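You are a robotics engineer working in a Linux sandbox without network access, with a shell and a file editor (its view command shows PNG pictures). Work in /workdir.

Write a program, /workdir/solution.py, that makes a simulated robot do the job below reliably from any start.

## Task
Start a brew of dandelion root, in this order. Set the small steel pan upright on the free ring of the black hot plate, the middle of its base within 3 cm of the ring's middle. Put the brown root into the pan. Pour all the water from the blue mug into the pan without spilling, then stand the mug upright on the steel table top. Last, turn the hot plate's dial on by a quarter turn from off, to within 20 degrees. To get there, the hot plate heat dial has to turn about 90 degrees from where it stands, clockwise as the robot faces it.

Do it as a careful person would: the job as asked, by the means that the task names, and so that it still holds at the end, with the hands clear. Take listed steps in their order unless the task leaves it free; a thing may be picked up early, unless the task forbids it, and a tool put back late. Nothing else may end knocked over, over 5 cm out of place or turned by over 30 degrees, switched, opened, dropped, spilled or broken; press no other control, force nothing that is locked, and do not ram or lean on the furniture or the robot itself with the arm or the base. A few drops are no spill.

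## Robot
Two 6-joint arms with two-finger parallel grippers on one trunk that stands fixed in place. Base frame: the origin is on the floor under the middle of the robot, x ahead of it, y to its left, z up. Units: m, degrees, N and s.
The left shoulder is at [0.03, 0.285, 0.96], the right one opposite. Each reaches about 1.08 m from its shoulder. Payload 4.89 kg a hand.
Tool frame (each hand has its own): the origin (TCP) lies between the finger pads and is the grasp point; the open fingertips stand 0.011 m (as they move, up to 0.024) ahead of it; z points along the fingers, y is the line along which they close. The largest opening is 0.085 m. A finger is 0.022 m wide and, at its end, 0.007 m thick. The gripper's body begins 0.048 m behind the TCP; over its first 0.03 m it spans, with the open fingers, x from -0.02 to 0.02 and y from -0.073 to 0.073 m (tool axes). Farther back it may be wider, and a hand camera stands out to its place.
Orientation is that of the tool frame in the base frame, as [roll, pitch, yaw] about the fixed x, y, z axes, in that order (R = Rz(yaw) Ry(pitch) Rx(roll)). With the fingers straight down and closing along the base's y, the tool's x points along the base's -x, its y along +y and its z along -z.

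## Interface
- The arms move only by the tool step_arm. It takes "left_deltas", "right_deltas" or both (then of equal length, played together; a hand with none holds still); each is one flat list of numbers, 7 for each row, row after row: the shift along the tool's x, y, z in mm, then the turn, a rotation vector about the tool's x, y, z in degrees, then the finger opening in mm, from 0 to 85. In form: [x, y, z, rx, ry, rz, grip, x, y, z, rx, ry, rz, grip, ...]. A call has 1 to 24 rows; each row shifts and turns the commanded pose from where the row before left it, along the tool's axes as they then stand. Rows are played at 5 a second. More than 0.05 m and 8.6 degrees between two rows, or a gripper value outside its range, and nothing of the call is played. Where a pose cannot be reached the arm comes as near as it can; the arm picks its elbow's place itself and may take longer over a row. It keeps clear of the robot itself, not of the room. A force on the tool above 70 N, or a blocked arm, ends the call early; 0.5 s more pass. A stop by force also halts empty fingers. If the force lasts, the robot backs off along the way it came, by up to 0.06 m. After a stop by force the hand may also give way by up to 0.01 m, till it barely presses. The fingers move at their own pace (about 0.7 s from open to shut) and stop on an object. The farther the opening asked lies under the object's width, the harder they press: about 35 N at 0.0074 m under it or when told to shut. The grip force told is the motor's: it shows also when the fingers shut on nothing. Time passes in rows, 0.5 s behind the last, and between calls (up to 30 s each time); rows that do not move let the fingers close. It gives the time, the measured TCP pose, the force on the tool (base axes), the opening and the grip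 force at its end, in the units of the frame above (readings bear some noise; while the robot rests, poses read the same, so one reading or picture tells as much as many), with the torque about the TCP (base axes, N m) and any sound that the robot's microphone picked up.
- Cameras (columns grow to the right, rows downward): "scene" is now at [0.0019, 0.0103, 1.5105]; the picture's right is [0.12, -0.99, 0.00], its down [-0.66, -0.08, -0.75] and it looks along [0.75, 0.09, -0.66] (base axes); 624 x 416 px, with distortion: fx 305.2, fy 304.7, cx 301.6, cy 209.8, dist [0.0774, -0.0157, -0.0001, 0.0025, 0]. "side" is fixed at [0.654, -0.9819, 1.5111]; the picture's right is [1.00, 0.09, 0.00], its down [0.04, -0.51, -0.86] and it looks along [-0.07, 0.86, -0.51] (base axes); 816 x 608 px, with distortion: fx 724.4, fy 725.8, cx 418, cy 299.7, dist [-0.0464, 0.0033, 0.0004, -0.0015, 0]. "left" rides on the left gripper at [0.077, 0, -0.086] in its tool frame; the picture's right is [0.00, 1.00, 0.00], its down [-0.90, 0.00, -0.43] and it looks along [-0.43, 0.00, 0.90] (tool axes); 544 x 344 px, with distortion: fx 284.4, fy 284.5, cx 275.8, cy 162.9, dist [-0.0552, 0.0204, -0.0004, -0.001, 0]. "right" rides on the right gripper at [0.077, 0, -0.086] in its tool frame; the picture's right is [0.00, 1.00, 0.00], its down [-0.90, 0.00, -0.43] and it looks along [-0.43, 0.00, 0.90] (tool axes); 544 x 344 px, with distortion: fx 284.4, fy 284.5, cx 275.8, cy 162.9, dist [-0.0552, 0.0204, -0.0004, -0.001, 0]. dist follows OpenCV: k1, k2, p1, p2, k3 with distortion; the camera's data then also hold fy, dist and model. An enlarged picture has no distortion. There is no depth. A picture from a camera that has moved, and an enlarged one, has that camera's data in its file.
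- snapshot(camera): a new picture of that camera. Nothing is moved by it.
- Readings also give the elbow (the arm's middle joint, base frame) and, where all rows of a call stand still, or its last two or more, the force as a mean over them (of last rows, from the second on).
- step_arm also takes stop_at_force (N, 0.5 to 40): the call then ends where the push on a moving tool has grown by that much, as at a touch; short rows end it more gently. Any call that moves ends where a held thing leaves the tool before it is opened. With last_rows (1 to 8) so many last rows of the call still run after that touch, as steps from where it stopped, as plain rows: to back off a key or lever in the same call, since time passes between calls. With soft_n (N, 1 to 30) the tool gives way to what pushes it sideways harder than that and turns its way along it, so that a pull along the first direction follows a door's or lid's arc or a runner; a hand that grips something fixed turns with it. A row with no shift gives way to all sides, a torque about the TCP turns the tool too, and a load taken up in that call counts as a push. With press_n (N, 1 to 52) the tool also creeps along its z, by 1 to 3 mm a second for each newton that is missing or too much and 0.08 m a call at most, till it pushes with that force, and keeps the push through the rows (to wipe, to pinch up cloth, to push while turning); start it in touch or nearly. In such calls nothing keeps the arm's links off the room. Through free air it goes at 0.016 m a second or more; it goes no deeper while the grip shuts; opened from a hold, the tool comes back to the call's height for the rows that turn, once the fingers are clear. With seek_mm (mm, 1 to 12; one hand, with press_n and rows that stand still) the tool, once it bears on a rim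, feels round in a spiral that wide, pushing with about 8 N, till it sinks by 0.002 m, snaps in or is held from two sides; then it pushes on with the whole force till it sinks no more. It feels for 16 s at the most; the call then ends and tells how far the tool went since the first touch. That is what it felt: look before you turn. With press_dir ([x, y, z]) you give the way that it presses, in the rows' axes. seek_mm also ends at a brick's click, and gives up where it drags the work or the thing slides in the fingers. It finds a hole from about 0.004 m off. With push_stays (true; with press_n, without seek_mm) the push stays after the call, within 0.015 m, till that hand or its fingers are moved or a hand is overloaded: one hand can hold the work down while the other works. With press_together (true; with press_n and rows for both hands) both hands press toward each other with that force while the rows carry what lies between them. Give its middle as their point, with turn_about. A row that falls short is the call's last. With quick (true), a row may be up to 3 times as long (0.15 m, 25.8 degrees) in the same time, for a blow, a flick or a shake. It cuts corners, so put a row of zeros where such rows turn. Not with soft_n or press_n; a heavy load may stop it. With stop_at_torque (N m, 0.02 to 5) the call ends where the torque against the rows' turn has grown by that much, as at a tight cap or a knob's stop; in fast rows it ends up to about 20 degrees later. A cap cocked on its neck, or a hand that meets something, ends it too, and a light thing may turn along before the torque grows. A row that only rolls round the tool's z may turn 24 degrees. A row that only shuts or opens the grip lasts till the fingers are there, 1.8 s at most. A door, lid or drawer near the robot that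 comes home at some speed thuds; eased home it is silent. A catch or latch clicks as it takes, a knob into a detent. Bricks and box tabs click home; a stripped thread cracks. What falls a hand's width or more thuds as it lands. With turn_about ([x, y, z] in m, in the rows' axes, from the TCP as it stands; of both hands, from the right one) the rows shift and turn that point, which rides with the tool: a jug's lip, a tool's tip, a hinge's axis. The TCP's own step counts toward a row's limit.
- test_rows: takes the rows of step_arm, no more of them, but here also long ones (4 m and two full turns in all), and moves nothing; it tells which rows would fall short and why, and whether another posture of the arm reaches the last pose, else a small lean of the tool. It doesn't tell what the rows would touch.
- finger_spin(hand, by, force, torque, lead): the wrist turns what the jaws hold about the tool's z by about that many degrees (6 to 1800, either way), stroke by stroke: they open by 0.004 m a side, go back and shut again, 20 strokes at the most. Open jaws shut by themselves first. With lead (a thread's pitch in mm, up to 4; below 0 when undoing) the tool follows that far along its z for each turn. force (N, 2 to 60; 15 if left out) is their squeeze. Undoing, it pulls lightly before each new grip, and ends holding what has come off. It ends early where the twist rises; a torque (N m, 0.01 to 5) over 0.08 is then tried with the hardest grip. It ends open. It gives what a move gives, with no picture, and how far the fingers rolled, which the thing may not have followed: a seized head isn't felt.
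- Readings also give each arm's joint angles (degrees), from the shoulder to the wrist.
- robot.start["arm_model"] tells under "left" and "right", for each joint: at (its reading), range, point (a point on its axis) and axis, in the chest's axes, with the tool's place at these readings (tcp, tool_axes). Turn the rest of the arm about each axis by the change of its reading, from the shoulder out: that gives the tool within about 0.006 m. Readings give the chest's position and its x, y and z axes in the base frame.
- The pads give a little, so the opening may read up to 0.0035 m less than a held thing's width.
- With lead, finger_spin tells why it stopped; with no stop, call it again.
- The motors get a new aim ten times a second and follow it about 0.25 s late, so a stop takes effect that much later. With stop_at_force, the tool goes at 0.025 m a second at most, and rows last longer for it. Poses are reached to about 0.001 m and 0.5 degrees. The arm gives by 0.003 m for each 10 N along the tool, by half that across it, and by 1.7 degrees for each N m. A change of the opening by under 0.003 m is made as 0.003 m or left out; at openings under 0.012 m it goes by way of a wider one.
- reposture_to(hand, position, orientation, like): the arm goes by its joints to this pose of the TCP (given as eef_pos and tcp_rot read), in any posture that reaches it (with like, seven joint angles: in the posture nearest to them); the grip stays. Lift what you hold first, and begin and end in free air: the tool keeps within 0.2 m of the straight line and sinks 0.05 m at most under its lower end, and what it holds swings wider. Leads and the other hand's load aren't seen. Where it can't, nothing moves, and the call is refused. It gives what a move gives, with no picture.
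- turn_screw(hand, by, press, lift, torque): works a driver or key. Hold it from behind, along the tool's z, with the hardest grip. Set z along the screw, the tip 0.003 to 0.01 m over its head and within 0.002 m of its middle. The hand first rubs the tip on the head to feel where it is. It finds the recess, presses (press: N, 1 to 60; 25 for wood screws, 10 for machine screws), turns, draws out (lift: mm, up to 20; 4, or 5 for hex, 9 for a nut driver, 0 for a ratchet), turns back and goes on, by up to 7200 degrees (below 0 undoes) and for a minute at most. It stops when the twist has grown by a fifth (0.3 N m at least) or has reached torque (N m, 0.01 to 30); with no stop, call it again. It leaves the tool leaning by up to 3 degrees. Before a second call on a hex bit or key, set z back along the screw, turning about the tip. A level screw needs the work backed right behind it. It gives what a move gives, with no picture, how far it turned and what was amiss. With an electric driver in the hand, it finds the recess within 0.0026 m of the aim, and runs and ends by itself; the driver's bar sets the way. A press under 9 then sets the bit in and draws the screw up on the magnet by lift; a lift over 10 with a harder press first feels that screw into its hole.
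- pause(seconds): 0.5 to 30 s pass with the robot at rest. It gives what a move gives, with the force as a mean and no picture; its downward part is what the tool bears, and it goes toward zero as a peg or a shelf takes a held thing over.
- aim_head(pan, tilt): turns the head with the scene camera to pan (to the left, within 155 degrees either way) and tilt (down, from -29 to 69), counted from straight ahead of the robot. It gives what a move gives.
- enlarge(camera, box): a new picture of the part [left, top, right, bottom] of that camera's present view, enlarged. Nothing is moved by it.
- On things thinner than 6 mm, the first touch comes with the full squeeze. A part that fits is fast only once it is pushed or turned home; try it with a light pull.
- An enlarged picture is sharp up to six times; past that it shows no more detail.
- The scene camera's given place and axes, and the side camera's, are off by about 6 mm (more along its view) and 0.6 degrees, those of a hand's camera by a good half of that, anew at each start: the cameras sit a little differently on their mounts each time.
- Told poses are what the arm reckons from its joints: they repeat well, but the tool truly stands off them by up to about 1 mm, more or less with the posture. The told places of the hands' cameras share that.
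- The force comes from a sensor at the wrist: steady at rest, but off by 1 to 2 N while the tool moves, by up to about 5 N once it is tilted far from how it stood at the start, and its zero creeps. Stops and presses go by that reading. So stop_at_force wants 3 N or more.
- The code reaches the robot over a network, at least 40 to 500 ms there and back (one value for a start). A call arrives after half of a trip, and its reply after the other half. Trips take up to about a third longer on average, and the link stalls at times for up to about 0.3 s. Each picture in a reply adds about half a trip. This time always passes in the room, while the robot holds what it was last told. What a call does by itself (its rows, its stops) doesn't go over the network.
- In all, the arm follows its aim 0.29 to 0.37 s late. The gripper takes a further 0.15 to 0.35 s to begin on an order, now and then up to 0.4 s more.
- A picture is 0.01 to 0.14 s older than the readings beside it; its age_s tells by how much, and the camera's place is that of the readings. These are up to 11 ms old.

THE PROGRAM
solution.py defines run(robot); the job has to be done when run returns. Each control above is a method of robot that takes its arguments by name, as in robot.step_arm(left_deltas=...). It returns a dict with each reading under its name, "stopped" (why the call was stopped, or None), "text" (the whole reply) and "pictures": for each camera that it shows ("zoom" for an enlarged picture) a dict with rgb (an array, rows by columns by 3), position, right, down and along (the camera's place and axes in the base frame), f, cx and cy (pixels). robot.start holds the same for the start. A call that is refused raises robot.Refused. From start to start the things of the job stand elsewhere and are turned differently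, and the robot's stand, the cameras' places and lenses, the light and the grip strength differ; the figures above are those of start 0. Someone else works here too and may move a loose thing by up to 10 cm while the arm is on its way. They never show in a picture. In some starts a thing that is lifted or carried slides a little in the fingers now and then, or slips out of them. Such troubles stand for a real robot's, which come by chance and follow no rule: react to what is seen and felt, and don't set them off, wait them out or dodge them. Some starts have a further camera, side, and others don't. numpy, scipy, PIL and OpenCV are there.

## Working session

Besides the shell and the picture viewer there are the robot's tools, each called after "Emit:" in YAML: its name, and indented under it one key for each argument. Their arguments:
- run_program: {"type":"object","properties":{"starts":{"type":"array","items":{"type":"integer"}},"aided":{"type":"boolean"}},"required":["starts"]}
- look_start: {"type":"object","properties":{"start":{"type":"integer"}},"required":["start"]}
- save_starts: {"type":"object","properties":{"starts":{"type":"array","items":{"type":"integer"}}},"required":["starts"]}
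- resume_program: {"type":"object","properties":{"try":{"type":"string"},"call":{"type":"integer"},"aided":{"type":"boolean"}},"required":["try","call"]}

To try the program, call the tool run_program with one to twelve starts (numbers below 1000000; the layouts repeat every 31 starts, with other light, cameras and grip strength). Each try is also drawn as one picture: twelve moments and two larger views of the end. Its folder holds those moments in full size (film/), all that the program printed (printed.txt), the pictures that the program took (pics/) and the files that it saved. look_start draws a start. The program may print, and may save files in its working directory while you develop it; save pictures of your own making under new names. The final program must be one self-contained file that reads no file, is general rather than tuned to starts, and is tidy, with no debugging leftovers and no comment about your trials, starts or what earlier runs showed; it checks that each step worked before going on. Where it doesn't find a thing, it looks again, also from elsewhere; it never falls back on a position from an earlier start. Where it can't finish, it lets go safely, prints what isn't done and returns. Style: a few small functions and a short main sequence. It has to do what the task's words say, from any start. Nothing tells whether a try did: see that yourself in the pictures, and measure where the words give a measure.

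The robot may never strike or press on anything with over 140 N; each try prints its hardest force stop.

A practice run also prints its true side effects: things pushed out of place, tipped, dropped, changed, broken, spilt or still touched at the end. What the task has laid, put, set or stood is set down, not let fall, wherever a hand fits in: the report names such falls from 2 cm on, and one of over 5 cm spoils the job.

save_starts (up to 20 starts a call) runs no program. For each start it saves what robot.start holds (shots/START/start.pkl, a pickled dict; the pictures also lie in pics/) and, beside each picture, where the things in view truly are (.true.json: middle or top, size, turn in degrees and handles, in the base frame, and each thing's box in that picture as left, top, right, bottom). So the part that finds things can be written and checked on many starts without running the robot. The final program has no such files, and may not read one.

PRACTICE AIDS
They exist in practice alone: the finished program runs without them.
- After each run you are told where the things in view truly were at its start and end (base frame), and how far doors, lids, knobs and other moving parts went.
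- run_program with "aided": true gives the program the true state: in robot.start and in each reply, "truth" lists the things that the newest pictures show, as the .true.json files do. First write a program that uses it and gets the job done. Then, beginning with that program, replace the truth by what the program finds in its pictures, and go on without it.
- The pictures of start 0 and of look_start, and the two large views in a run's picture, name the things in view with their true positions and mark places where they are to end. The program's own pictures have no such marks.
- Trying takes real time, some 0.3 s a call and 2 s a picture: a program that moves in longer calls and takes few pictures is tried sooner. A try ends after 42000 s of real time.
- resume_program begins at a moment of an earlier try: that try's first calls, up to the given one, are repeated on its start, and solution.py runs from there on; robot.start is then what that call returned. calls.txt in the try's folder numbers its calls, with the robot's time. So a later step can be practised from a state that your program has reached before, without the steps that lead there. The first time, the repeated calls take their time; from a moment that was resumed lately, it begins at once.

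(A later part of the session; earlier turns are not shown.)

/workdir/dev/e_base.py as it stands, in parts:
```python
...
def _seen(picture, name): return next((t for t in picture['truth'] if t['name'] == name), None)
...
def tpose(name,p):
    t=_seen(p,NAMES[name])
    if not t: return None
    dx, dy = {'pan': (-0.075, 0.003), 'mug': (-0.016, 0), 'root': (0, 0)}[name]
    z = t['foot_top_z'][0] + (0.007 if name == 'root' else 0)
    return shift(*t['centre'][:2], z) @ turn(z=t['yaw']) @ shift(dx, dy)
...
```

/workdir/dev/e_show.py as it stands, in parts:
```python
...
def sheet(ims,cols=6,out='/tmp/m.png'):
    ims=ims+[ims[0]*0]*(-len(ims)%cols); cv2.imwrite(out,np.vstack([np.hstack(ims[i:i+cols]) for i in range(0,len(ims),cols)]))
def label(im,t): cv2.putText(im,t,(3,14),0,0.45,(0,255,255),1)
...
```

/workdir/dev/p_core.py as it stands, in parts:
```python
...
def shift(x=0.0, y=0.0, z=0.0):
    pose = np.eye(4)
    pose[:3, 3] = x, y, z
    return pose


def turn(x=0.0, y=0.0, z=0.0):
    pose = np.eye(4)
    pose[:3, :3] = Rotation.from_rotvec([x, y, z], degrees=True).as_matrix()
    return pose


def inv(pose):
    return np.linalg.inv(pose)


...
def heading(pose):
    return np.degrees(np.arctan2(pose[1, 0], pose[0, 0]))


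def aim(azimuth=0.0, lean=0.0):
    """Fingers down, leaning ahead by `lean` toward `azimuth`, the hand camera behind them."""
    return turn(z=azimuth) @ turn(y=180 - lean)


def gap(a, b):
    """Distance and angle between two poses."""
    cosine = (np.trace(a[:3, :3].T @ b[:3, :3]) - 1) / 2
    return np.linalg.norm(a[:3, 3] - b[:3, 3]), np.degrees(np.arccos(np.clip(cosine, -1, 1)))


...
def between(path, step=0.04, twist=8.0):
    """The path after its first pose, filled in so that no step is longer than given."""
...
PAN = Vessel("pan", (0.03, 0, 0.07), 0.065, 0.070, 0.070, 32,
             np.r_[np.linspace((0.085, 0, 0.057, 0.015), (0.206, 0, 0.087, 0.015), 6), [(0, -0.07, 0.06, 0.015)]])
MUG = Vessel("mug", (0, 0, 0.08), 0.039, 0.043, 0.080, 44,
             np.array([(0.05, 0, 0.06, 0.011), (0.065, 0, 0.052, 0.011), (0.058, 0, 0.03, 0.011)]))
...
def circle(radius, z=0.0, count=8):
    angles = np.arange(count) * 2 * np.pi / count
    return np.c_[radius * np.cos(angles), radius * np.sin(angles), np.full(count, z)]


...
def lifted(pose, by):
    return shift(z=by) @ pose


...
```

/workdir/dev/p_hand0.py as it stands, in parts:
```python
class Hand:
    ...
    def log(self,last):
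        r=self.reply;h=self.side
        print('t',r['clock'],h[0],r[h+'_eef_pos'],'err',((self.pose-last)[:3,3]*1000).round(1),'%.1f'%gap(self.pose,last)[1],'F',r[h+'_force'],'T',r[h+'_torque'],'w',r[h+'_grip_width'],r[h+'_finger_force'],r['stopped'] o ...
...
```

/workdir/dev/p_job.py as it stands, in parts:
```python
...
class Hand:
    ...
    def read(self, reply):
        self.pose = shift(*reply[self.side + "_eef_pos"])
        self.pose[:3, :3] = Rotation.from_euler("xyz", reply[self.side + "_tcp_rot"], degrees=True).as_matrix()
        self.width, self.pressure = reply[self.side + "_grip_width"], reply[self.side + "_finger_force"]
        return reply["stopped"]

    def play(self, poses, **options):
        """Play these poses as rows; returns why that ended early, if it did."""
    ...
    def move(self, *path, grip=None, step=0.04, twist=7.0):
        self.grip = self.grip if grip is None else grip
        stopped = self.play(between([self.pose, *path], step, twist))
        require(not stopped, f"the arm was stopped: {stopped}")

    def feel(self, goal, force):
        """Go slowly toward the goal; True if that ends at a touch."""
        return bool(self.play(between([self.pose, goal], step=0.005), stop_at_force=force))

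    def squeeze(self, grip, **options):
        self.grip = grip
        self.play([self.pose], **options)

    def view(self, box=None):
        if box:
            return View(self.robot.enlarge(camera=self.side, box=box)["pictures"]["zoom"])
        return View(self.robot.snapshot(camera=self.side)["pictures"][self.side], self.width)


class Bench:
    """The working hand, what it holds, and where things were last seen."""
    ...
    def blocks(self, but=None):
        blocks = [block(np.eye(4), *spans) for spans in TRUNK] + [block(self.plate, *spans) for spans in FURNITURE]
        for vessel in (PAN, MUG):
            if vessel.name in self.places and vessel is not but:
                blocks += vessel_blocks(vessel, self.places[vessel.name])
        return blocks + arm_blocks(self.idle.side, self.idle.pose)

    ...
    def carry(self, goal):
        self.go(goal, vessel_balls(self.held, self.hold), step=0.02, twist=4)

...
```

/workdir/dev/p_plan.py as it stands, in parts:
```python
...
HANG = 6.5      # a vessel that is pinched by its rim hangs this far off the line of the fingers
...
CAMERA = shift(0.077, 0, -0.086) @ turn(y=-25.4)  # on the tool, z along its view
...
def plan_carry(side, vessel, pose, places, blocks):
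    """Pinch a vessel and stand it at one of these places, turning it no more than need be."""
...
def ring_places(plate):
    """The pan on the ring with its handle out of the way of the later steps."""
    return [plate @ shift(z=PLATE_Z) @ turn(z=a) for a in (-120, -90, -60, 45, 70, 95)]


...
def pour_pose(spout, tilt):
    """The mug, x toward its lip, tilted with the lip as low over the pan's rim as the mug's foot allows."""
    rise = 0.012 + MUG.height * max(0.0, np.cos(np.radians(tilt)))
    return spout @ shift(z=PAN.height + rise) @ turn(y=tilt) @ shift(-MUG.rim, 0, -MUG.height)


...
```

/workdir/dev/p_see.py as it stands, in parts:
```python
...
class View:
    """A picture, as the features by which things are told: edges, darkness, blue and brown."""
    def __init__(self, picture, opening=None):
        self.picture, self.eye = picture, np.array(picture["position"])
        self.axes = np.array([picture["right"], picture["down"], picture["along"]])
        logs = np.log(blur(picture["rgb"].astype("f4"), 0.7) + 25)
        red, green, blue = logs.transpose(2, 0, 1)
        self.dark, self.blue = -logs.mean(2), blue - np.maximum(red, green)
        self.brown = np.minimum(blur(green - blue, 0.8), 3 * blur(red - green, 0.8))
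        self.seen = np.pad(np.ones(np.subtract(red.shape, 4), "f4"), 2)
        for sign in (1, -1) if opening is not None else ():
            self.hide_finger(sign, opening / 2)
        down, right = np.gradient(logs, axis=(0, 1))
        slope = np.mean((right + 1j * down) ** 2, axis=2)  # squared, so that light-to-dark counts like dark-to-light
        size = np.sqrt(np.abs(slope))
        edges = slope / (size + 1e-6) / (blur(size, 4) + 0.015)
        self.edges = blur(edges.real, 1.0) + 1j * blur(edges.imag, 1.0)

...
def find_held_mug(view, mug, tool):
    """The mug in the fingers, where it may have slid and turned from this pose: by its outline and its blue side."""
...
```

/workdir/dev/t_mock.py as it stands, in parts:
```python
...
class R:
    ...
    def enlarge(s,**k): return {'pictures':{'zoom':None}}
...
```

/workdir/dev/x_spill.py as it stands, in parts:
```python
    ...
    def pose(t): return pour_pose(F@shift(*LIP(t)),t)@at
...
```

View /tmp/m.png

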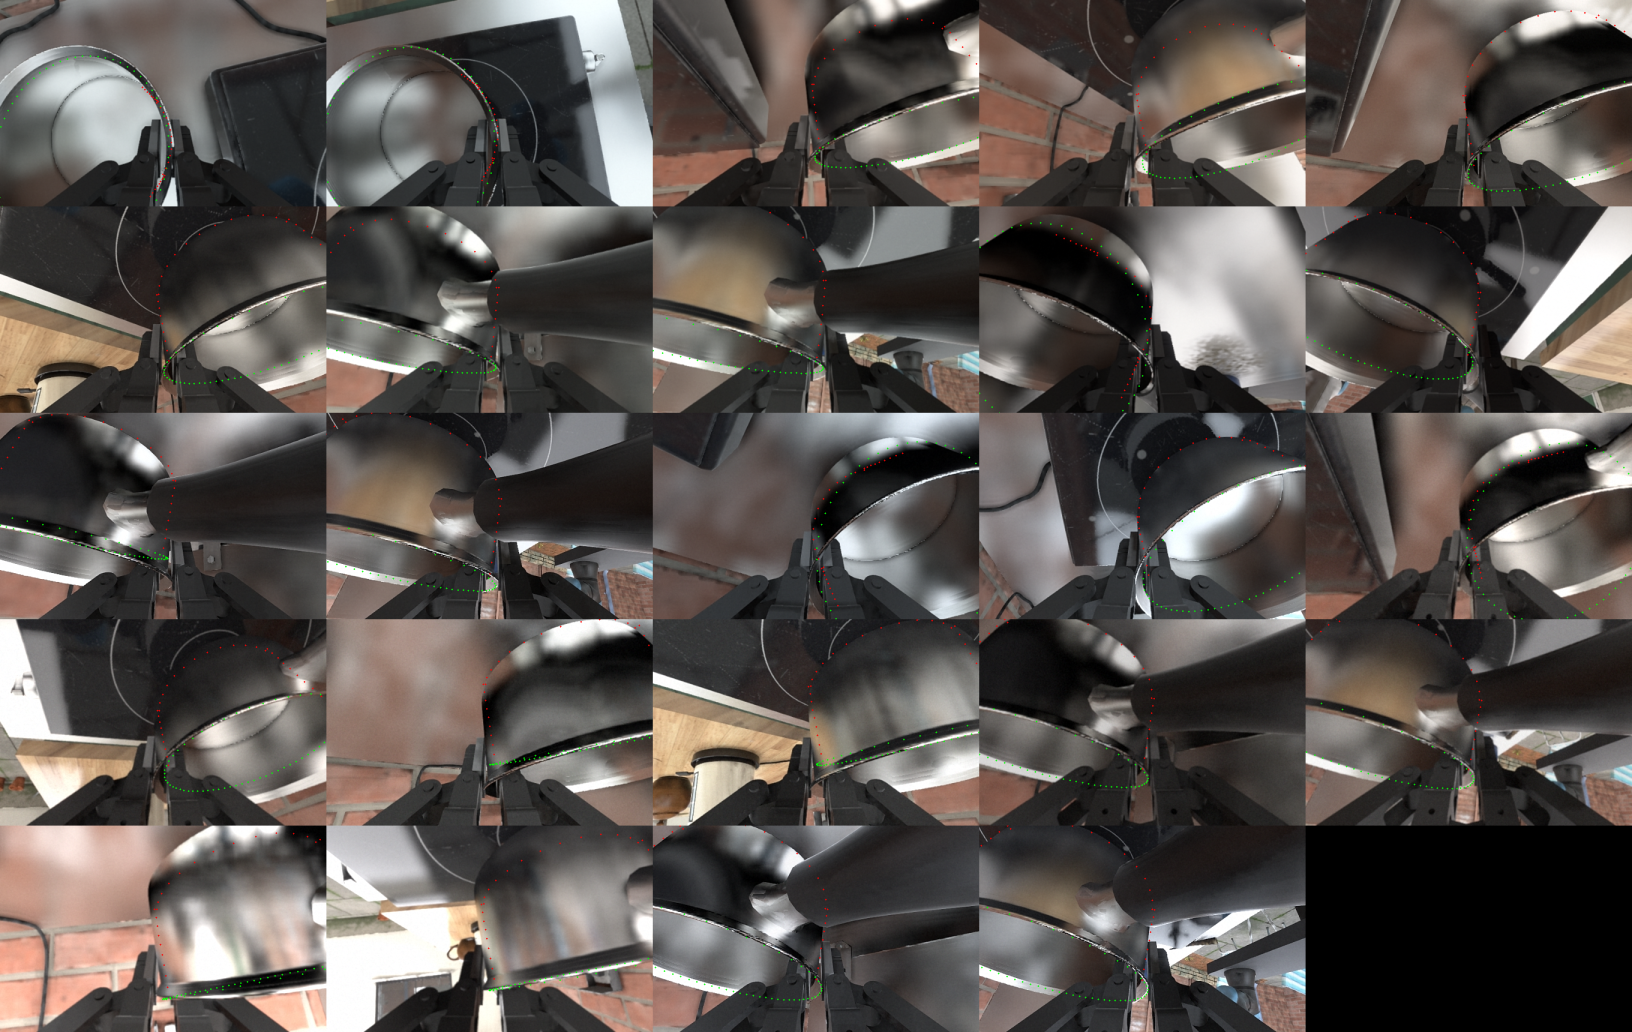

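```bash
cd /workdir; tail -2 runs/038_start51/calls.txt; cat > dev/x_carry3.py <<'EOF'
def NOTE(*a): pass
def run(robot):
    b=Bench(robot); b.hand,b.idle=b.hands['right'],b.hands['left']; hand=b.hand; hand.grip=0
    b.plate=shift(0.618,-0.28)@shift(0.196,0.08)
    pan=b.plate@shift(0.109,0.259,0.9)@turn(z=179)
    b.places['mug']=shift(0.62,0.345,0.9)
    plan=plan_carry('right',PAN,pan,ring_places(b.plate),b.blocks(but=PAN))
    goal=plan.path[-1]
    def show(tag):
        r=robot.pause(seconds=0.5); t=next((t for t in r['truth'] if t['name']=='milk pan'),{})
        print(tag,(hand.pose-goal)[:3,3].round(3),round(gap(hand.pose,goal)[1]),t.get('centre'),t.get('yaw'),t.get('tilt'),t.get('foot_top_z'),r['right_grip_width'],r['right_force'],r['right_torque'])
    hand.move(shift(z=goal[2,3]+0.085-hand.pose[2,3])@hand.pose,lifted(goal,0.085),step=0.02,twist=4); show('over')
    hand.feel(lifted(goal,-0.015),4.5); show('touch')
    for f in (8,8,8,8):
        hand.feel(lifted(goal,-0.005),f); show('press')
    hand.squeeze(32); show('open')
    hand.move(lifted(hand.pose,0.06),step=0.015); show('up')
EOF
cat dev/p_core.py dev/p_plan.py dev/p_see.py dev/p_job.py dev/x_carry3.py > solution.py
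```

```text
37 62.1 s pause
38 62.3 s snapshot
```

Emit:
resume_program:
  try: "038_start51"
  call: 37
  aided: true

```text
start 51: the program ran to its end; ended at 90 s after 16 calls; force stops 0; side effects: none; picture: runs/040_start51/film.png
truly, at the start (base frame, m): milk pan middle [0.844, 0.06, 0.949], turned 180.0 degrees; hot plate top [0.815, -0.2, 0.965], turned -90.0 degrees; dandelion root middle [0.564, 0.161, 0.908], turned -57.0 degrees; enamel mug middle [0.61, 0.341, 0.94], turned -173.0 degrees; cooking table top top [0.824, 0.15, 0.9], turned -90.0 degrees; hot plate heat dial middle [0.619, -0.28, 0.937], turned to 210.0 degrees (shut 210.0, open 0.0); mini oven temperature dial middle [0.683, 0.268, 1.092], turned to -0.0 degrees (shut 0.0, open 270.0); mini oven timer dial middle [0.683, 0.268, 0.994], turned to -0.0 degrees (shut 0.0, open 270.0)
truly, at the end (base frame, m): milk pan middle [0.81, -0.181, 1.014], turned 81.0 degrees; hot plate top [0.815, -0.2, 0.965], turned -90.0 degrees; dandelion root middle [0.564, 0.161, 0.908], turned -57.0 degrees; pan top [0.796, -0.255, 0.97], turned 81.0 degrees; enamel mug middle [0.61, 0.341, 0.94], turned -173.0 degrees; cooking table top top [0.824, 0.15, 0.9], turned -90.0 degrees; hot plate heat dial middle [0.619, -0.28, 0.937], turned to 210.0 degrees (shut 210.0, open 0.0); hot plate middle [0.795, -0.2, 0.932], turned -90.0 degrees; hot plate cord middle [1.081, -0.136, 0.952]; hot plate plug middle [1.138, -0.12, 1.12], turned -90.0 degrees
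truly, parts that move: hot plate heat dial turns from 210 (shut) to 0 (open) degrees: 210 at the start, 210 to 210 on the way, 210 at the end; mini oven temperature dial turns from 0 (shut) to 270 (open) degrees: -0 at the start, -0 to -0 on the way, -0 at the end; mini oven timer dial turns from 0 (shut) to 270 (open) degrees: -0 at the start, -0 to -0 on the way, -0 at the end
over [ 0.    -0.     0.084] 0 [0.823, -0.159, 1.043] 81.0 32 [0.919, 1.166] 0.0072 [1.7, 0.2, -1.9] [0.17, 0.44, -0.15]
touch [-0.    0.    0.04] 0 [0.822, -0.157, 1.0] 81.0 31 [0.878, 1.121] 0.0076 [1.4, 0.0, -0.3] [0.29, 0.29, -0.11]
press [-0.001  0.     0.039] 0 [0.823, -0.156, 1.0] 81.0 31 [0.879, 1.12] 0.0076 [1.9, 0.0, -0.2] [0.21, 0.26, -0.12]
press [-0.     0.     0.039] 0 [0.823, -0.156, 1.0] 80.0 31 [0.88, 1.12] 0.0076 [1.6, -0.1, 0.2] [0.25, 0.21, -0.1]
press [-0.001  0.     0.039] 1 [0.822, -0.157, 1.0] 80.0 31 [0.879, 1.12] 0.0076 [0.7, -0.3, 2.1] [0.22, 0.13, -0.09]
press [-0.001  0.001  0.039] 0 [0.823, -0.156, 1.0] 80.0 31 [0.88, 1.12] 0.0076 [2.1, 0.0, 0.1] [0.18, 0.18, -0.12]
open [ 0.    -0.     0.039] 1 [0.81, -0.181, 1.014] 81.0 0 [0.965, 1.063] 0.032 [1.1, 0.0, 1.9] [0.13, 0.1, -0.12]
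up [-0.    -0.     0.099] 1 [0.81, -0.181, 1.014] 81.0 0 [0.965, 1.063] 0.032 [1.2, -0.2, 1.5] [0.14, 0.12, -0.12]
```

```bash
cd /workdir; cat > dev/x_carry4.py <<'EOF'
def NOTE(*a): pass
def run(robot):
    hand=Hand(robot,'right'); hand.grip=0; P0=hand.pose
    def show(tag):
        r=robot.pause(seconds=0.5); t=next((t for t in r['truth'] if t['name']=='milk pan'),{})
        print(tag,(hand.pose-P0)[:3,3].round(3),round(gap(hand.pose,P0)[1]),t.get('centre'),t.get('yaw'),t.get('tilt'),r['right_grip_width'],r['right_force'],r['right_torque'])
    show('touch')
    for f in (8,12,18,25):
        r=robot.step_arm(right_deltas=[0,0,0,0,0,0,0]*12,press_n=f,press_dir=(-hand.pose[2,:3]).tolist()); print(hand.read(r)); show('press %d'%f)
    hand.squeeze(32); show('open')
    hand.move(lifted(hand.pose,0.06),step=0.015); show('up')
EOF
cat dev/p_core.py dev/p_plan.py dev/p_see.py dev/p_job.py dev/x_carry4.py > solution.py; cat runs/040_start51/calls.txt | sed -n '37,44p'
```

```text
37 62.1 s pause
38 68.3 s step_arm
39 69.5 s pause
40 72.5 s step_arm
41 73.7 s pause
42 75.0 s step_arm
43 76.2 s pause
44 77.5 s step_arm
```

Emit:
resume_program:
  try: "040_start51"
  call: 41
  aided: true

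```text
start 51: the program crashed; ended at 98 s after 12 calls; force stops 0; side effects: none; picture: runs/041_start51/film.png
truly, at the start (base frame, m): milk pan middle [0.844, 0.06, 0.949], turned 180.0 degrees; hot plate top [0.815, -0.2, 0.965], turned -90.0 degrees; dandelion root middle [0.564, 0.161, 0.908], turned -57.0 degrees; enamel mug middle [0.61, 0.341, 0.94], turned -173.0 degrees; cooking table top top [0.824, 0.15, 0.9], turned -90.0 degrees; hot plate heat dial middle [0.619, -0.28, 0.937], turned to 210.0 degrees (shut 210.0, open 0.0); mini oven temperature dial middle [0.683, 0.268, 1.092], turned to -0.0 degrees (shut 0.0, open 270.0); mini oven timer dial middle [0.683, 0.268, 0.994], turned to -0.0 degrees (shut 0.0, open 270.0)
truly, at the end (base frame, m): milk pan middle [0.83, -0.175, 1.014], turned 70.0 degrees; hot plate top [0.815, -0.2, 0.965], turned -90.0 degrees; dandelion root middle [0.564, 0.161, 0.908], turned -57.0 degrees; pan top [0.801, -0.245, 0.97], turned 70.0 degrees; enamel mug middle [0.61, 0.341, 0.94], turned -173.0 degrees; cooking table top top [0.824, 0.15, 0.9], turned -90.0 degrees; hot plate heat dial middle [0.619, -0.28, 0.937], turned to 210.0 degrees (shut 210.0, open 0.0); hot plate middle [0.795, -0.2, 0.932], turned -90.0 degrees; hot plate cord middle [1.081, -0.136, 0.952]; hot plate plug middle [1.138, -0.12, 1.12], turned -90.0 degrees
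truly, parts that move: hot plate heat dial turns from 210 (shut) to 0 (open) degrees: 210 at the start, 210 to 210 on the way, 210 at the end; mini oven temperature dial turns from 0 (shut) to 270 (open) degrees: -0 at the start, -0 to -0 on the way, -0 at the end; mini oven timer dial turns from 0 (shut) to 270 (open) degrees: -0 at the start, -0 to -0 on the way, -0 at the end
touch [0. 0. 0.] 0 [0.822, -0.157, 1.0] 81.0 31 0.0076 [1.4, -0.1, -0.6] [0.29, 0.29, -0.09]
None
press 8 [ 0.  0. -0.] 0 [0.823, -0.156, 1.0] 80.0 31 0.0076 [-0.8, -0.5, 4.8] [0.18, 0.15, -0.12]
None
press 12 [-0.     0.    -0.001] 1 [0.823, -0.156, 1.0] 80.0 31 0.0076 [-0.2, 0.3, 7.5] [0.27, 0.01, -0.11]
None
press 18 [ 0.001  0.    -0.007] 1 [0.827, -0.155, 1.0] 79.0 31 0.008 [-1.6, -0.9, 10.0] [0.13, -0.22, -0.15]
None
press 25 [-0.001  0.001 -0.012] 2 [0.828, -0.152, 1.0] 79.0 32 0.0088 [-4.7, -2.4, 21.9] [0.06, -0.26, -0.25]
open [ 0.001  0.001 -0.012] 2 [0.83, -0.175, 1.014] 70.0 0 0.0324 [1.7, 0.1, 1.9] [0.14, 0.18, -0.14]
Traceback (most recent call last):
  File "solution.py", line 1078, in run
    hand.move(lifted(hand.pose,0.06),step=0.015); show('up')
    ~~~~~~~~~^^^^^^^^^^^^^^^^^^^^^^^^^^^^^^^^^^^
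  File "solution.py", line 743, in move
    require(not stopped, f"the arm was stopped: {stopped}")
    ~~~~~~~^^^^^^^^^^^^^^^^^^^^^^^^^^^^^^^^^^^^^^^^^^^^^^^^
  File "solution.py", line 713, in require
    raise Trouble(otherwise)
<run_path>.Trouble: the arm was stopped: it fell short
```

```bash
cd /workdir/dev; python e_lip.py '036*' | sed 's/off root.*tcp/tcp/'; grep -v "milk pan" ../runs/036_start48/debug.txt | sed -n '/= mug/,$p' | cut -c1-120 | head -30; cat ../runs/036_start48/calls.txt | sed -n '55,80p' | tr '\n' ';'
```

```text
036_start43 lip [ -6. -13.  86.] tilt 109 110 root [-8. 13. 40.] 6 90 tcp [ 10. -41. 157.]
036_start44 lip [-3. 20. 87.] tilt 113 114 root [-6. -1. 39.] -18 90 tcp [ 14.  -8. 153.]
036_start45 lip [-52.  29.  76.] tilt 129 115 root [-5.  0. 45.] -1 30 tcp [ 11.  49. 145.]
036_start46 lip [-18. -14.  80.] tilt 118 113 root [-4.  8. 45.] -6 31 tcp [  7. -36. 149.]
036_start47 lip [ -5. -16.  86.] tilt 112 113 root [-8.  4. 46.] -14 32 tcp [ 14. -29. 153.]
036_start48 lip [ -9. -19.  84.] tilt 119 115 root [11.  9. 46.] 171 32 tcp [ 15. -45. 148.]
036_start50 lip [ -4. -19.  85.] tilt 114 110 root [-9.  2. 39.] 43 90 tcp [ 22. -11. 158.]
036_start52 lip [  4. -17.  85.] tilt 106 104 root [-1. -1. 36.] 170 113 tcp [ 13. -40. 155.]
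036_start53 lip [ -9. -19.  84.] tilt 114 114 root [ 4. -3. 38.] 175 93 tcp [ 13. -36. 154.]
036_start54 lip [ 7. 18. 88.] tilt 109 108 root [-4. -6. 44.] -14 30 tcp [ 21.  -3. 156.]
036_start55 lip [ -6. -25.  82.] tilt 117 115 root [-4. 15. 46.] -138 31 tcp [ 19.  -6. 156.]
  = mug -0.225 0.573 0.900 10 err 4 1 2
  . fit 0.79 @ confirm<pinch<pour_water
      truth enamel mug (0.653, 0.372, 0.942, 4, 2) at play<squeeze<pinch<pour_water
      truth enamel mug (0.654, 0.374, 0.968, 4, 3) at play<move<pinch<pour_water
      truth enamel mug (0.703, 0.044, 1.114, 13, 3) at play<move<go<carry<pour_water
      truth enamel mug (0.914, -0.239, 1.112, 26, 4) at play<move<go<carry<pour_water
  . fit 1.32 @ find_held_mug<check_mug<pour_water
  . mug tilt 3.97 slid 0.008 3 0.0112 @ check_mug<pour_water
  . pour ease 0.43 0.57 -0.06 @ pour_water
      truth enamel mug (0.919, -0.25, 1.098, 24, 32) at play<move<tip<pour_water
      truth enamel mug (0.919, -0.249, 1.092, 19, 71) at play<move<tip<pour_water
      truth enamel mug (0.912, -0.225, 1.094, 12, 111) at play<move<tip<pour_water
      truth dandelion root (0.867, -0.197, 1.005, -83, 90) at play<move<tip<pour_water
      truth enamel mug (0.912, -0.223, 1.096, 12, 114) at play<move<tip<pour_water
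  . fit 1.49 @ find_held_mug<check_mug<tip
  . mug tilt 112.9 slid 0.008 2 0.0112 @ check_mug<tip<pour_water
      truth enamel mug (0.915, -0.229, 1.091, 26, 2) at play<move<pour_water
      truth enamel mug (0.715, 0.096, 1.114, 14, 1) at play<move<go<carry<stand<stand_mug
      truth enamel mug (0.714, 0.096, 0.98, 14, 1) at play<move<go<carry<stand<stand_mug
  . fit 1.41 @ find_held_mug<check_mug<stand
  . mug tilt 0.77 slid 0.003 1 0.0112 @ check_mug<stand<stand_mug
      truth enamel mug (0.714, 0.092, 0.958, 14, 1) at play<move<stand<stand_mug
      truth enamel mug (0.714, 0.093, 0.94, 14, 0) at play<feel<stand<stand_mug
  . stood at [ 0.0006 -0.0003  0.0065] 0.0112 @ stand<stand_mug
  . mug 1.29 1.17 0.47 @ locate<_loc<stand_mug
  = mug -0.162 0.292 0.900 14 err 2 1 -0
  . fit 0.98 @ find_dial<read_dial<turn_dial
  . dial [-0.      0.0018  0.0014] -0.39 @ read_dial<turn_dial
  . centred [-0.0004 -0.0007 -0.0003] 0.24 0.0333 @ twist_dial<turn_dial
  . centred [ 0.0002  0.0001 -0.0001] 0.2 0.0333 @ twist_dial<turn_dial
55 100.5 s step_arm;56 100.7 s snapshot;57 101.7 s step_arm;58 104.4 s step_arm;59 106.1 s step_arm;60 107.8 s step_arm;61 113.3 s step_arm;62 117.8 s step_arm;63 117.9 s snapshot;64 123.7 s step_arm;65 129.4 s step_arm;66 134.9 s step_arm;67 136.1 s step_arm;68 139.2 s pause;69 139.2 s snapshot;70 145.2 s step_arm;71 150.7 s step_arm;72 152.9 s step_arm;73 153.0 s snapshot;74 154.4 s step_arm;75 156.2 s step_arm;76 157.7 s step_arm;77 159.2 s step_arm;78 164.4 s step_arm;79 164.5 s snapshot;80 169.1 s step_arm;
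```

```bash
cd /workdir/dev; python - <<'EOF'
from e_show import *
L=log('036_start48'); ims=[]
for p in L:
    if p['call']>=42 and p['cam']!='zoom': im=bgr(p); label(im,'%d %s'%(p['call'],p['where'][:40])); ims.append(im)
print(len(ims)); 
import glob
ims=[i for i in ims if i.shape==ims[0].shape][-9:]
sheet(ims,3); im=cv2.imread('/tmp/m.png'); cv2.imwrite('/tmp/m.png',cv2.resize(im,None,fx=0.9,fy=0.9,interpolation=cv2.INTER_AREA))
EOF
ls ../runs/036_start48/film
```

```text
9
00_0s.png
01_15s.png
02_37s.png
03_49s.png
04_64s.png
05_81s.png
06_92s.png
07_113s.png
08_135s.png
09_153s.png
10_185s.png
11_198s.png
```

View /tmp/m.png

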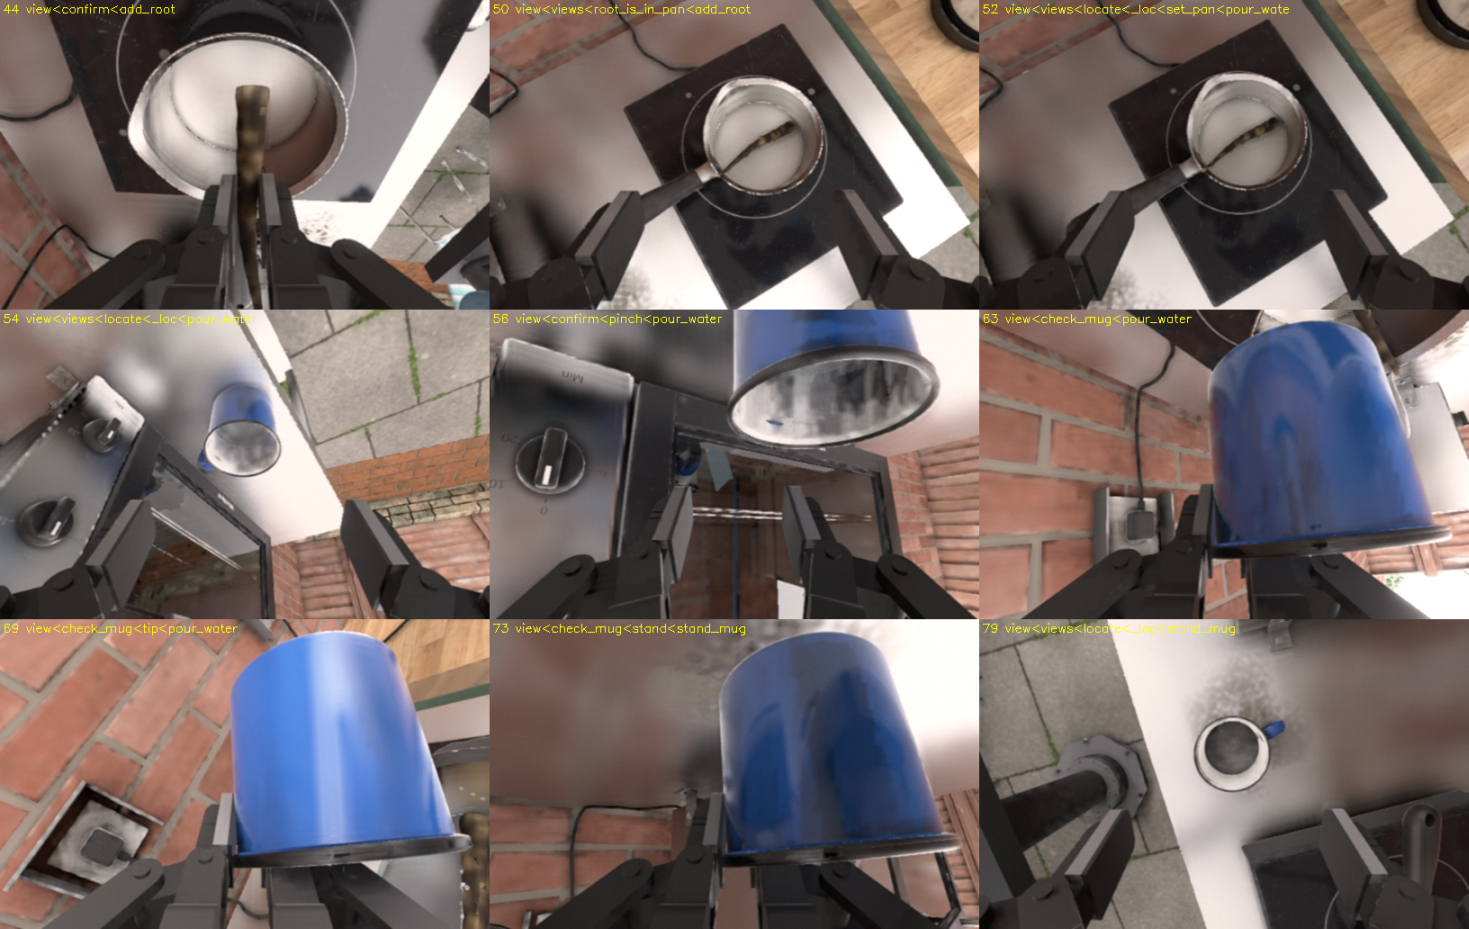

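```bash
cd /workdir/dev; cat > mk_spill.py <<'EOF'
# prints the constants for x_spill2.py from a run's picture at the end of the pour
from e_show import *
from e_base import _seen
r=sys.argv[1]
for p in log(r):
    if 'check_mug<pour_water' in p['where']: c0=p['call']
    if 'check_mug<tip' in p['where']:
        t=_seen(p,'enamel mug'); pan=tpose('pan',p); v=View(p,p['width']); fits=[]
        for wall in (1,-1):
          for lean in (28,48):
            spot=shift(0.00008*lean,wall*MUG.wall,0.068)@turn(x=-wall*HANG)@aim(0,lean)@shift(z=-0.005); E=p['T']@inv(spot)
            fits.append((-np.linalg.norm(carry(E,(0,0,.04))-t['centre']),E))
        P=find_held_mug(v,max(fits,key=first)[1],p['T'])
        rim=circle(0.043,0.08,360); k=carry(P,rim)[:,2].argmin(); P=P@turn(z=k)
        d=P[:3,2]; F=shift(*pan[:3,3])@turn(z=np.degrees(np.arctan2(d[1],d[0])))
        print('AT=np.array(%s)\nF=np.array(%s)\nSIDE=%r # call %d lip %s az %.0f'%((inv(P)@p['T']).round(5).tolist(),F.round(5).tolist(),p['cam'],c0,carry(inv(F)@P,(0.043,0,0.08)).round(4),heading(F)))
        break
EOF
cat > x_spill2.py <<'EOF'
def NOTE(*a): pass
def zoom(robot,cam,c,P,rad):
    P=np.array(P)-c['position']; z=P@c['along']; u=np.array([P@c['right']/z*c['f']+c['cx'],P@c['down']/z*c['f']+c['cy']]); h=rad*c['f']/z
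    H,W=c['rgb'].shape[:2]
    return robot.enlarge(camera=cam,box=[int(b) for b in (max(0,u[0]-h*1.3),max(0,u[1]-h),min(W,u[0]+h*1.3),min(H,u[1]+h))])['pictures']['zoom']['rgb'][:,:,::-1]
def run(robot):
    hand=Hand(robot,'right'); hand.grip=0; L=Hand(robot,'left'); P0=hand.pose
    AT[:3,:3]=Rotation.from_matrix(AT[:3,:3]).as_matrix(); F[:3,:3]=Rotation.from_matrix(F[:3,:3]).as_matrix()
    def pose(t): return pour_pose(F@shift(*LIP(t)),t)@AT
    ims=[]
    if WATCH:
        L.play(between([L.pose,shift(0.40,0.25,1.3)@aim(-35,45), shift(*F[:3,3])@shift(z=0.06)@aim(WATCH,62)@shift(z=-0.33)@inv(CAMERA)],0.04,7))
        c=robot.snapshot(camera='left')['pictures']['left']
    print(hand.play(between([hand.pose,lifted(pose(0),0.01),pose(30)],0.02,4)))
    for ts in TS:
        print(hand.play([pose(t) for t in ts]),end=' ')
        if WATCH: ims.append(cv2.resize(zoom(robot,'left',c,F[:3,3]+(0,0,0.07),0.1),(390,300),interpolation=cv2.INTER_AREA)); cv2.putText(ims[-1],'%.0f'%ts[-1],(3,16),0,0.5,(0,255,255),1)
    robot.pause(seconds=2)
    hand.play(between([hand.pose]+[pose(t) for t in range(110,25,-10)],0.02,5.1))
    hand.play(between([hand.pose,shift(-0.15,-0.3,0.2)@P0],0.04,7))
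    L.play(between([L.pose,shift(0.40,0.25,1.35)@aim(-35,25), shift(*F[:2,3],1.0)@aim(-35,22)@shift(z=-0.45)@inv(CAMERA)],0.04,7))
    c=robot.snapshot(camera='left')['pictures']['left']
    im=cv2.resize(zoom(robot,'left',c,F[:3,3],0.17),(546,420),interpolation=cv2.INTER_AREA); cv2.putText(im,NAME,(3,16),0,0.5,(0,255,255),1); cv2.imwrite('end.png',im)
    if ims: ims+=[ims[0]*0]*(-len(ims)%4); cv2.imwrite('watch.png',np.vstack([np.hstack(ims[k:k+4]) for k in range(0,len(ims),4)]))
WATCH=0
def rows(a,b,rate):
    t=np.arange(a,b,rate/5)[1:].tolist()+[b]; return [t[k:k+24] for k in range(0,len(t),24)]
EOF
python mk_spill.py 036_start48 > k48.py; tail -1 k48.py; cat > xs.sh <<'EOF'
cd /workdir; cat dev/p_core.py dev/p_plan.py dev/p_see.py dev/p_job.py dev/x_spill2.py dev/$1 > solution.py; echo "$2" >> solution.py; echo "NAME='$2'" >> solution.py
EOF
cat xm.py; sh xs.sh k48.py "TS=rows(30,115,8.4); LIP=lambda t:(-0.009,-0.019,0)"
```

```text
SIDE='right' # call 63 lip [-0.0088 -0.0181  0.0846] az 103
import sys,glob,cv2,numpy as np
ims=[cv2.imread(f) for f in sorted(glob.glob('/workdir/runs/*/end.png'))[-int(sys.argv[1]):]]
ims+=[ims[0]*0]*(-len(ims)%3); cv2.imwrite('/tmp/m.png',np.vstack([np.hstack(ims[i:i+3]) for i in range(0,len(ims),3)]))
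```

Emit:
resume_program:
  try: "036_start48"
  call: 63

```text
start 48: the program ran to its end; ended at 148 s after 10 calls; force stops 0; side effects: mug is still touched; picture: runs/042_start48/film.png
truly, at the start (base frame, m): milk pan middle [0.907, 0.086, 0.949], turned 180.0 degrees; hot plate top [0.865, -0.2, 0.965], turned -90.0 degrees; dandelion root middle [0.599, -0.06, 0.908], turned -85.0 degrees; enamel mug middle [0.648, 0.373, 0.94], turned 8.0 degrees; cooking table top top [0.874, 0.15, 0.9], turned -90.0 degrees; hot plate heat dial middle [0.669, -0.28, 0.937], turned to 210.0 degrees (shut 210.0, open 0.0); mini oven temperature dial middle [0.733, 0.268, 1.092], turned to -0.0 degrees (shut 0.0, open 270.0); mini oven timer dial middle [0.733, 0.268, 0.994], turned to -0.0 degrees (shut 0.0, open 270.0)
truly, at the end (base frame, m): milk pan middle [0.86, -0.129, 1.014], turned 93.0 degrees; hot plate top [0.865, -0.2, 0.965], turned -90.0 degrees; dandelion root middle [0.855, -0.196, 1.011], turned -86.0 degrees; pan top [0.86, -0.204, 0.97], turned 93.0 degrees; enamel mug middle [0.765, -0.539, 1.313], turned 25.0 degrees; cooking table top top [0.874, 0.15, 0.9], turned -90.0 degrees; hot plate heat dial middle [0.669, -0.28, 0.937], turned to 210.0 degrees (shut 210.0, open 0.0); kettle lid middle [0.881, -0.705, 1.125], turned to -0.0 degrees (shut 0.0, open 82.0); mini oven temperature dial middle [0.733, 0.268, 1.092], turned to -0.0 degrees (shut 0.0, open 270.0); kettle middle [0.88, -0.733, 1.024], turned -90.0 degrees; kettle switch middle [0.783, -0.757, 0.948], turned to 0.0 degrees (shut 0.0, open 14.0); mini oven timer dial middle [0.733, 0.268, 0.994], turned to -0.0 degrees (shut 0.0, open 270.0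)
truly, parts that move: hot plate heat dial turns from 210 (shut) to 0 (open) degrees: 210 at the start, 210 to 210 on the way, 210 at the end; mini oven temperature dial turns from 0 (shut) to 270 (open) degrees: -0 at the start, -0 to -0 on the way, -0 at the end; mini oven timer dial turns from 0 (shut) to 270 (open) degrees: -0 at the start, -0 to -0 on the way, -0 at the end; mini oven door turns from 0 (shut) to 88 (open) degrees: -0 at the start, -0 to -0 on the way, -0 at the end; kettle lid turns from 0 (shut) to 82 (open) degrees: -0 at the start, -0 to -0 on the way, -0 at the end; kettle switch turns from 0 (shut) to 14 (open) degrees: 0 at the start, 0 to 0 on the way, 0 at the end
None
None None None
```

```bash
cd /workdir; grep "milk pan\|root" runs/036_start48/debug.txt | cut -c1-110 | tail -8; cat > dev/x_look.py <<'EOF'
def run(robot):
    hand=Hand(robot,'right'); hand.grip=0; L=Hand(robot,'left')
    AT[:3,:3]=Rotation.from_matrix(AT[:3,:3]).as_matrix(); F[:3,:3]=Rotation.from_matrix(F[:3,:3]).as_matrix()
    def pose(t): return pour_pose(F@shift(-0.009,-0.018,0),t)@AT
    t0=np.degrees(np.arccos((hand.pose@inv(AT))[2,2])); print(t0, carry(inv(F)@hand.pose@inv(AT),(0.043,0,0.08)).round(4))
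    hand.play(between([hand.pose]+[pose(t) for t in np.arange(t0-5,25,-10)],0.02,7))
    hand.play(between([hand.pose,shift(-0.15,-0.3,0.2)@hand.pose],0.04,7))
    L.play(between([L.pose,shift(0.40,0.25,1.35)@aim(-35,25), shift(*F[:2,3],1.0)@aim(-35,22)@shift(z=-0.45)@inv(CAMERA)],0.04,7))
    c=robot.snapshot(camera='left')['pictures']['left']
    im=cv2.resize(zoom(robot,'left',c,F[:3,3],0.19),(546,420),interpolation=cv2.INTER_AREA); cv2.imwrite('end.png',im)
EOF
cat dev/p_core.py dev/p_plan.py dev/p_see.py dev/p_job.py dev/x_spill2.py dev/k48.py dev/x_look.py > solution.py
```

```text
      truth dandelion root (0.853, -0.198, 1.045, -86, 33) at play<move<add_root
      truth dandelion root (0.853, -0.197, 1.011, -87, 31) at play<feel<add_root
  . laid [ 0.0002  0.0007 -0.0024] 0.0112 13.3 @ add_root
      truth dandelion root (0.855, -0.196, 1.011, -86, 32) at play<squeeze<add_root
  . fit 0.91 @ root_is_in_pan<add_root
  . fit 1.01 @ find_root_in_pan<root_is_in_pan<add_root
      truth milk pan (0.865, -0.13, 1.014, 93, 0) at play<move<tip<pour_water
      truth dandelion root (0.867, -0.197, 1.005, -83, 90) at play<move<tip<pour_water
```

Emit:
resume_program:
  try: "036_start48"
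  call: 65

```text
start 48: the program ran to its end; ended at 140 s after 5 calls; force stops 0; side effects: mug is still touched; picture: runs/043_start48/film.png
truly, at the start (base frame, m): milk pan middle [0.907, 0.086, 0.949], turned 180.0 degrees; hot plate top [0.865, -0.2, 0.965], turned -90.0 degrees; dandelion root middle [0.599, -0.06, 0.908], turned -85.0 degrees; enamel mug middle [0.648, 0.373, 0.94], turned 8.0 degrees; cooking table top top [0.874, 0.15, 0.9], turned -90.0 degrees; hot plate heat dial middle [0.669, -0.28, 0.937], turned to 210.0 degrees (shut 210.0, open 0.0); mini oven temperature dial middle [0.733, 0.268, 1.092], turned to -0.0 degrees (shut 0.0, open 270.0); mini oven timer dial middle [0.733, 0.268, 0.994], turned to -0.0 degrees (shut 0.0, open 270.0)
truly, at the end (base frame, m): milk pan middle [0.86, -0.129, 1.014], turned 93.0 degrees; hot plate top [0.865, -0.2, 0.965], turned -90.0 degrees; dandelion root middle [0.855, -0.196, 1.011], turned -86.0 degrees; pan top [0.86, -0.204, 0.97], turned 93.0 degrees; enamel mug middle [0.767, -0.552, 1.297], turned 22.0 degrees; cooking table top top [0.874, 0.15, 0.9], turned -90.0 degrees; hot plate heat dial middle [0.669, -0.28, 0.937], turned to 210.0 degrees (shut 210.0, open 0.0); kettle lid middle [0.881, -0.705, 1.125], turned to -0.0 degrees (shut 0.0, open 82.0); mini oven temperature dial middle [0.733, 0.268, 1.092], turned to -0.0 degrees (shut 0.0, open 270.0); kettle middle [0.88, -0.733, 1.024], turned -90.0 degrees; kettle switch middle [0.783, -0.757, 0.948], turned to 0.0 degrees (shut 0.0, open 14.0); mini oven timer dial middle [0.733, 0.268, 0.994], turned to -0.0 degrees (shut 0.0, open 270.0)
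truly, parts that move: hot plate heat dial turns from 210 (shut) to 0 (open) degrees: 210 at the start, 210 to 210 on the way, 210 at the end; mini oven temperature dial turns from 0 (shut) to 270 (open) degrees: -0 at the start, -0 to -0 on the way, -0 at the end; mini oven timer dial turns from 0 (shut) to 270 (open) degrees: -0 at the start, -0 to -0 on the way, -0 at the end; kettle lid turns from 0 (shut) to 82 (open) degrees: -0 at the start, -0 to -0 on the way, -0 at the end; kettle switch turns from 0 (shut) to 14 (open) degrees: 0 at the start, 0 to 0 on the way, 0 at the end
75.16332592994027 [-0.0094 -0.0186  0.1061]
```

Emit:
resume_program:
  try: "036_start48"
  call: 69

```text
start 48: the program ran to its end; ended at 151 s after 5 calls; force stops 0; side effects: mug is still touched; picture: runs/044_start48/film.png
truly, at the start (base frame, m): milk pan middle [0.907, 0.086, 0.949], turned 180.0 degrees; hot plate top [0.865, -0.2, 0.965], turned -90.0 degrees; dandelion root middle [0.599, -0.06, 0.908], turned -85.0 degrees; enamel mug middle [0.648, 0.373, 0.94], turned 8.0 degrees; cooking table top top [0.874, 0.15, 0.9], turned -90.0 degrees; hot plate heat dial middle [0.669, -0.28, 0.937], turned to 210.0 degrees (shut 210.0, open 0.0); mini oven temperature dial middle [0.733, 0.268, 1.092], turned to -0.0 degrees (shut 0.0, open 270.0); mini oven timer dial middle [0.733, 0.268, 0.994], turned to -0.0 degrees (shut 0.0, open 270.0)
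truly, at the end (base frame, m): milk pan middle [0.864, -0.13, 1.014], turned 93.0 degrees; hot plate top [0.865, -0.2, 0.965], turned -90.0 degrees; dandelion root middle [0.867, -0.198, 1.005], turned -82.0 degrees; pan top [0.864, -0.205, 0.97], turned 93.0 degrees; enamel mug middle [0.769, -0.551, 1.297], turned 24.0 degrees; cooking table top top [0.874, 0.15, 0.9], turned -90.0 degrees; hot plate heat dial middle [0.669, -0.28, 0.937], turned to 210.0 degrees (shut 210.0, open 0.0); kettle lid middle [0.881, -0.705, 1.125], turned to -0.0 degrees (shut 0.0, open 82.0); mini oven temperature dial middle [0.733, 0.268, 1.092], turned to -0.0 degrees (shut 0.0, open 270.0); kettle middle [0.88, -0.733, 1.024], turned -90.0 degrees; mini oven timer dial middle [0.733, 0.268, 0.994], turned to -0.0 degrees (shut 0.0, open 270.0); kettle switch middle [0.783, -0.757, 0.948], turned to 0.0 degrees (shut 0.0, open 14.0)
truly, parts that move: hot plate heat dial turns from 210 (shut) to 0 (open) degrees: 210 at the start, 210 to 210 on the way, 210 at the end; mini oven temperature dial turns from 0 (shut) to 270 (open) degrees: -0 at the start, -0 to -0 on the way, -0 at the end; mini oven timer dial turns from 0 (shut) to 270 (open) degrees: -0 at the start, -0 to -0 on the way, -0 at the end; kettle lid turns from 0 (shut) to 82 (open) degrees: -0 at the start, -0 to -0 on the way, -0 at the end; kettle switch turns from 0 (shut) to 14 (open) degrees: 0 at the start, 0 to 0 on the way, 0 at the end
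118.25084331142243 [-0.0089 -0.0191  0.0836]
```

```bash
cd /workdir; tail -1 runs/036_start48/calls.txt; printf 'def run(robot):\n    robot.pause(seconds=1)\n' > solution.py
```

```text
96 197.7 s step_arm
```

Emit:
resume_program:
  try: "036_start48"
  call: 79

```text
start 48: the program ran to its end; ended at 166 s after 1 calls; force stops 0; side effects: none; picture: runs/045_start48/film.png
truly, at the start (base frame, m): milk pan middle [0.907, 0.086, 0.949], turned 180.0 degrees; hot plate top [0.865, -0.2, 0.965], turned -90.0 degrees; dandelion root middle [0.599, -0.06, 0.908], turned -85.0 degrees; enamel mug middle [0.648, 0.373, 0.94], turned 8.0 degrees; cooking table top top [0.874, 0.15, 0.9], turned -90.0 degrees; hot plate heat dial middle [0.669, -0.28, 0.937], turned to 210.0 degrees (shut 210.0, open 0.0); mini oven temperature dial middle [0.733, 0.268, 1.092], turned to -0.0 degrees (shut 0.0, open 270.0); mini oven timer dial middle [0.733, 0.268, 0.994], turned to -0.0 degrees (shut 0.0, open 270.0)
truly, at the end (base frame, m): milk pan middle [0.863, -0.131, 1.014], turned 94.0 degrees; dandelion root middle [0.868, -0.2, 1.005], turned -81.0 degrees; enamel mug middle [0.715, 0.093, 0.94], turned 12.0 degrees; cooking table top top [0.874, 0.15, 0.9], turned -90.0 degrees; hot plate heat dial middle [0.669, -0.28, 0.937], turned to 210.0 degrees (shut 210.0, open 0.0); mini oven temperature dial middle [0.733, 0.268, 1.092], turned to -0.0 degrees (shut 0.0, open 270.0); mini oven timer dial middle [0.733, 0.268, 0.994], turned to -0.0 degrees (shut 0.0, open 270.0); hot plate middle [0.845, -0.2, 0.932], turned -90.0 degrees; mini oven door middle [0.747, 0.489, 1.043], turned to -0.0 degrees (shut 0.0, open 88.0)
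truly, parts that move: hot plate heat dial turns from 210 (shut) to 0 (open) degrees: 210 at the start, 210 to 210 on the way, 210 at the end; mini oven temperature dial turns from 0 (shut) to 270 (open) degrees: -0 at the start, -0 to -0 on the way, -0 at the end; mini oven timer dial turns from 0 (shut) to 270 (open) degrees: -0 at the start, -0 to -0 on the way, -0 at the end; mini oven door turns from 0 (shut) to 88 (open) degrees: -0 at the start, -0 to -0 on the way, -0 at the end
```

```bash
cd /workdir; grep -n pause runs/026_start34/calls.txt
```

```text
74:74 153.1 s pause
```

Emit:
resume_program:
  try: "026_start34"
  call: 80

```text
start 34: the program ran to its end; ended at 170 s after 1 calls; force stops 0; side effects: spilled 17 ml or g; mug is still touched; something was spilt; picture: runs/046_start34/film.png
truly, at the start (base frame, m): milk pan middle [0.844, 0.097, 0.949], turned 180.0 degrees; hot plate top [0.815, -0.15, 0.965], turned -90.0 degrees; dandelion root middle [0.569, 0.071, 0.908], turned -122.0 degrees; enamel mug middle [0.598, 0.336, 0.94], turned 87.0 degrees; cooking table top top [0.824, 0.2, 0.9], turned -90.0 degrees; hot plate heat dial middle [0.619, -0.23, 0.937], turned to 210.0 degrees (shut 210.0, open 0.0); mini oven temperature dial middle [0.683, 0.318, 1.092], turned to -0.0 degrees (shut 0.0, open 270.0); hot plate middle [0.795, -0.15, 0.932], turned -90.0 degrees; mini oven timer dial middle [0.683, 0.318, 0.994], turned to -0.0 degrees (shut 0.0, open 270.0)
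truly, at the end (base frame, m): milk pan middle [0.813, -0.078, 1.014], turned 91.0 degrees; dandelion root middle [0.822, -0.155, 1.01], turned -121.0 degrees; enamel mug middle [0.657, 0.123, 0.962], turned -21.0 degrees; cooking table top top [0.824, 0.2, 0.9], turned -90.0 degrees; hot plate heat dial middle [0.619, -0.23, 0.937], turned to 210.0 degrees (shut 210.0, open 0.0); mini oven timer dial middle [0.683, 0.318, 0.994], turned to -0.0 degrees (shut 0.0, open 270.0); mini oven temperature dial middle [0.683, 0.318, 1.092], turned to -0.0 degrees (shut 0.0, open 270.0); hot plate middle [0.795, -0.15, 0.932], turned -90.0 degrees; mini oven door middle [0.697, 0.539, 1.043], turned to -0.0 degrees (shut 0.0, open 88.0); mini oven cord middle [1.098, 0.207, 0.949]
truly, parts that move: hot plate heat dial turns from 210 (shut) to 0 (open) degrees: 210 at the start, 210 to 210 on the way, 210 at the end; mini oven temperature dial turns from 0 (shut) to 270 (open) degrees: -0 at the start, -0 to -0 on the way, -0 at the end; mini oven timer dial turns from 0 (shut) to 270 (open) degrees: -0 at the start, -0 to -0 on the way, -0 at the end; mini oven door turns from 0 (shut) to 88 (open) degrees: -0 at the start, -0 to -0 on the way, -0 at the end
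```

```bash
cd /workdir; python dev/xm.py 3
```

```text
(no output)
```

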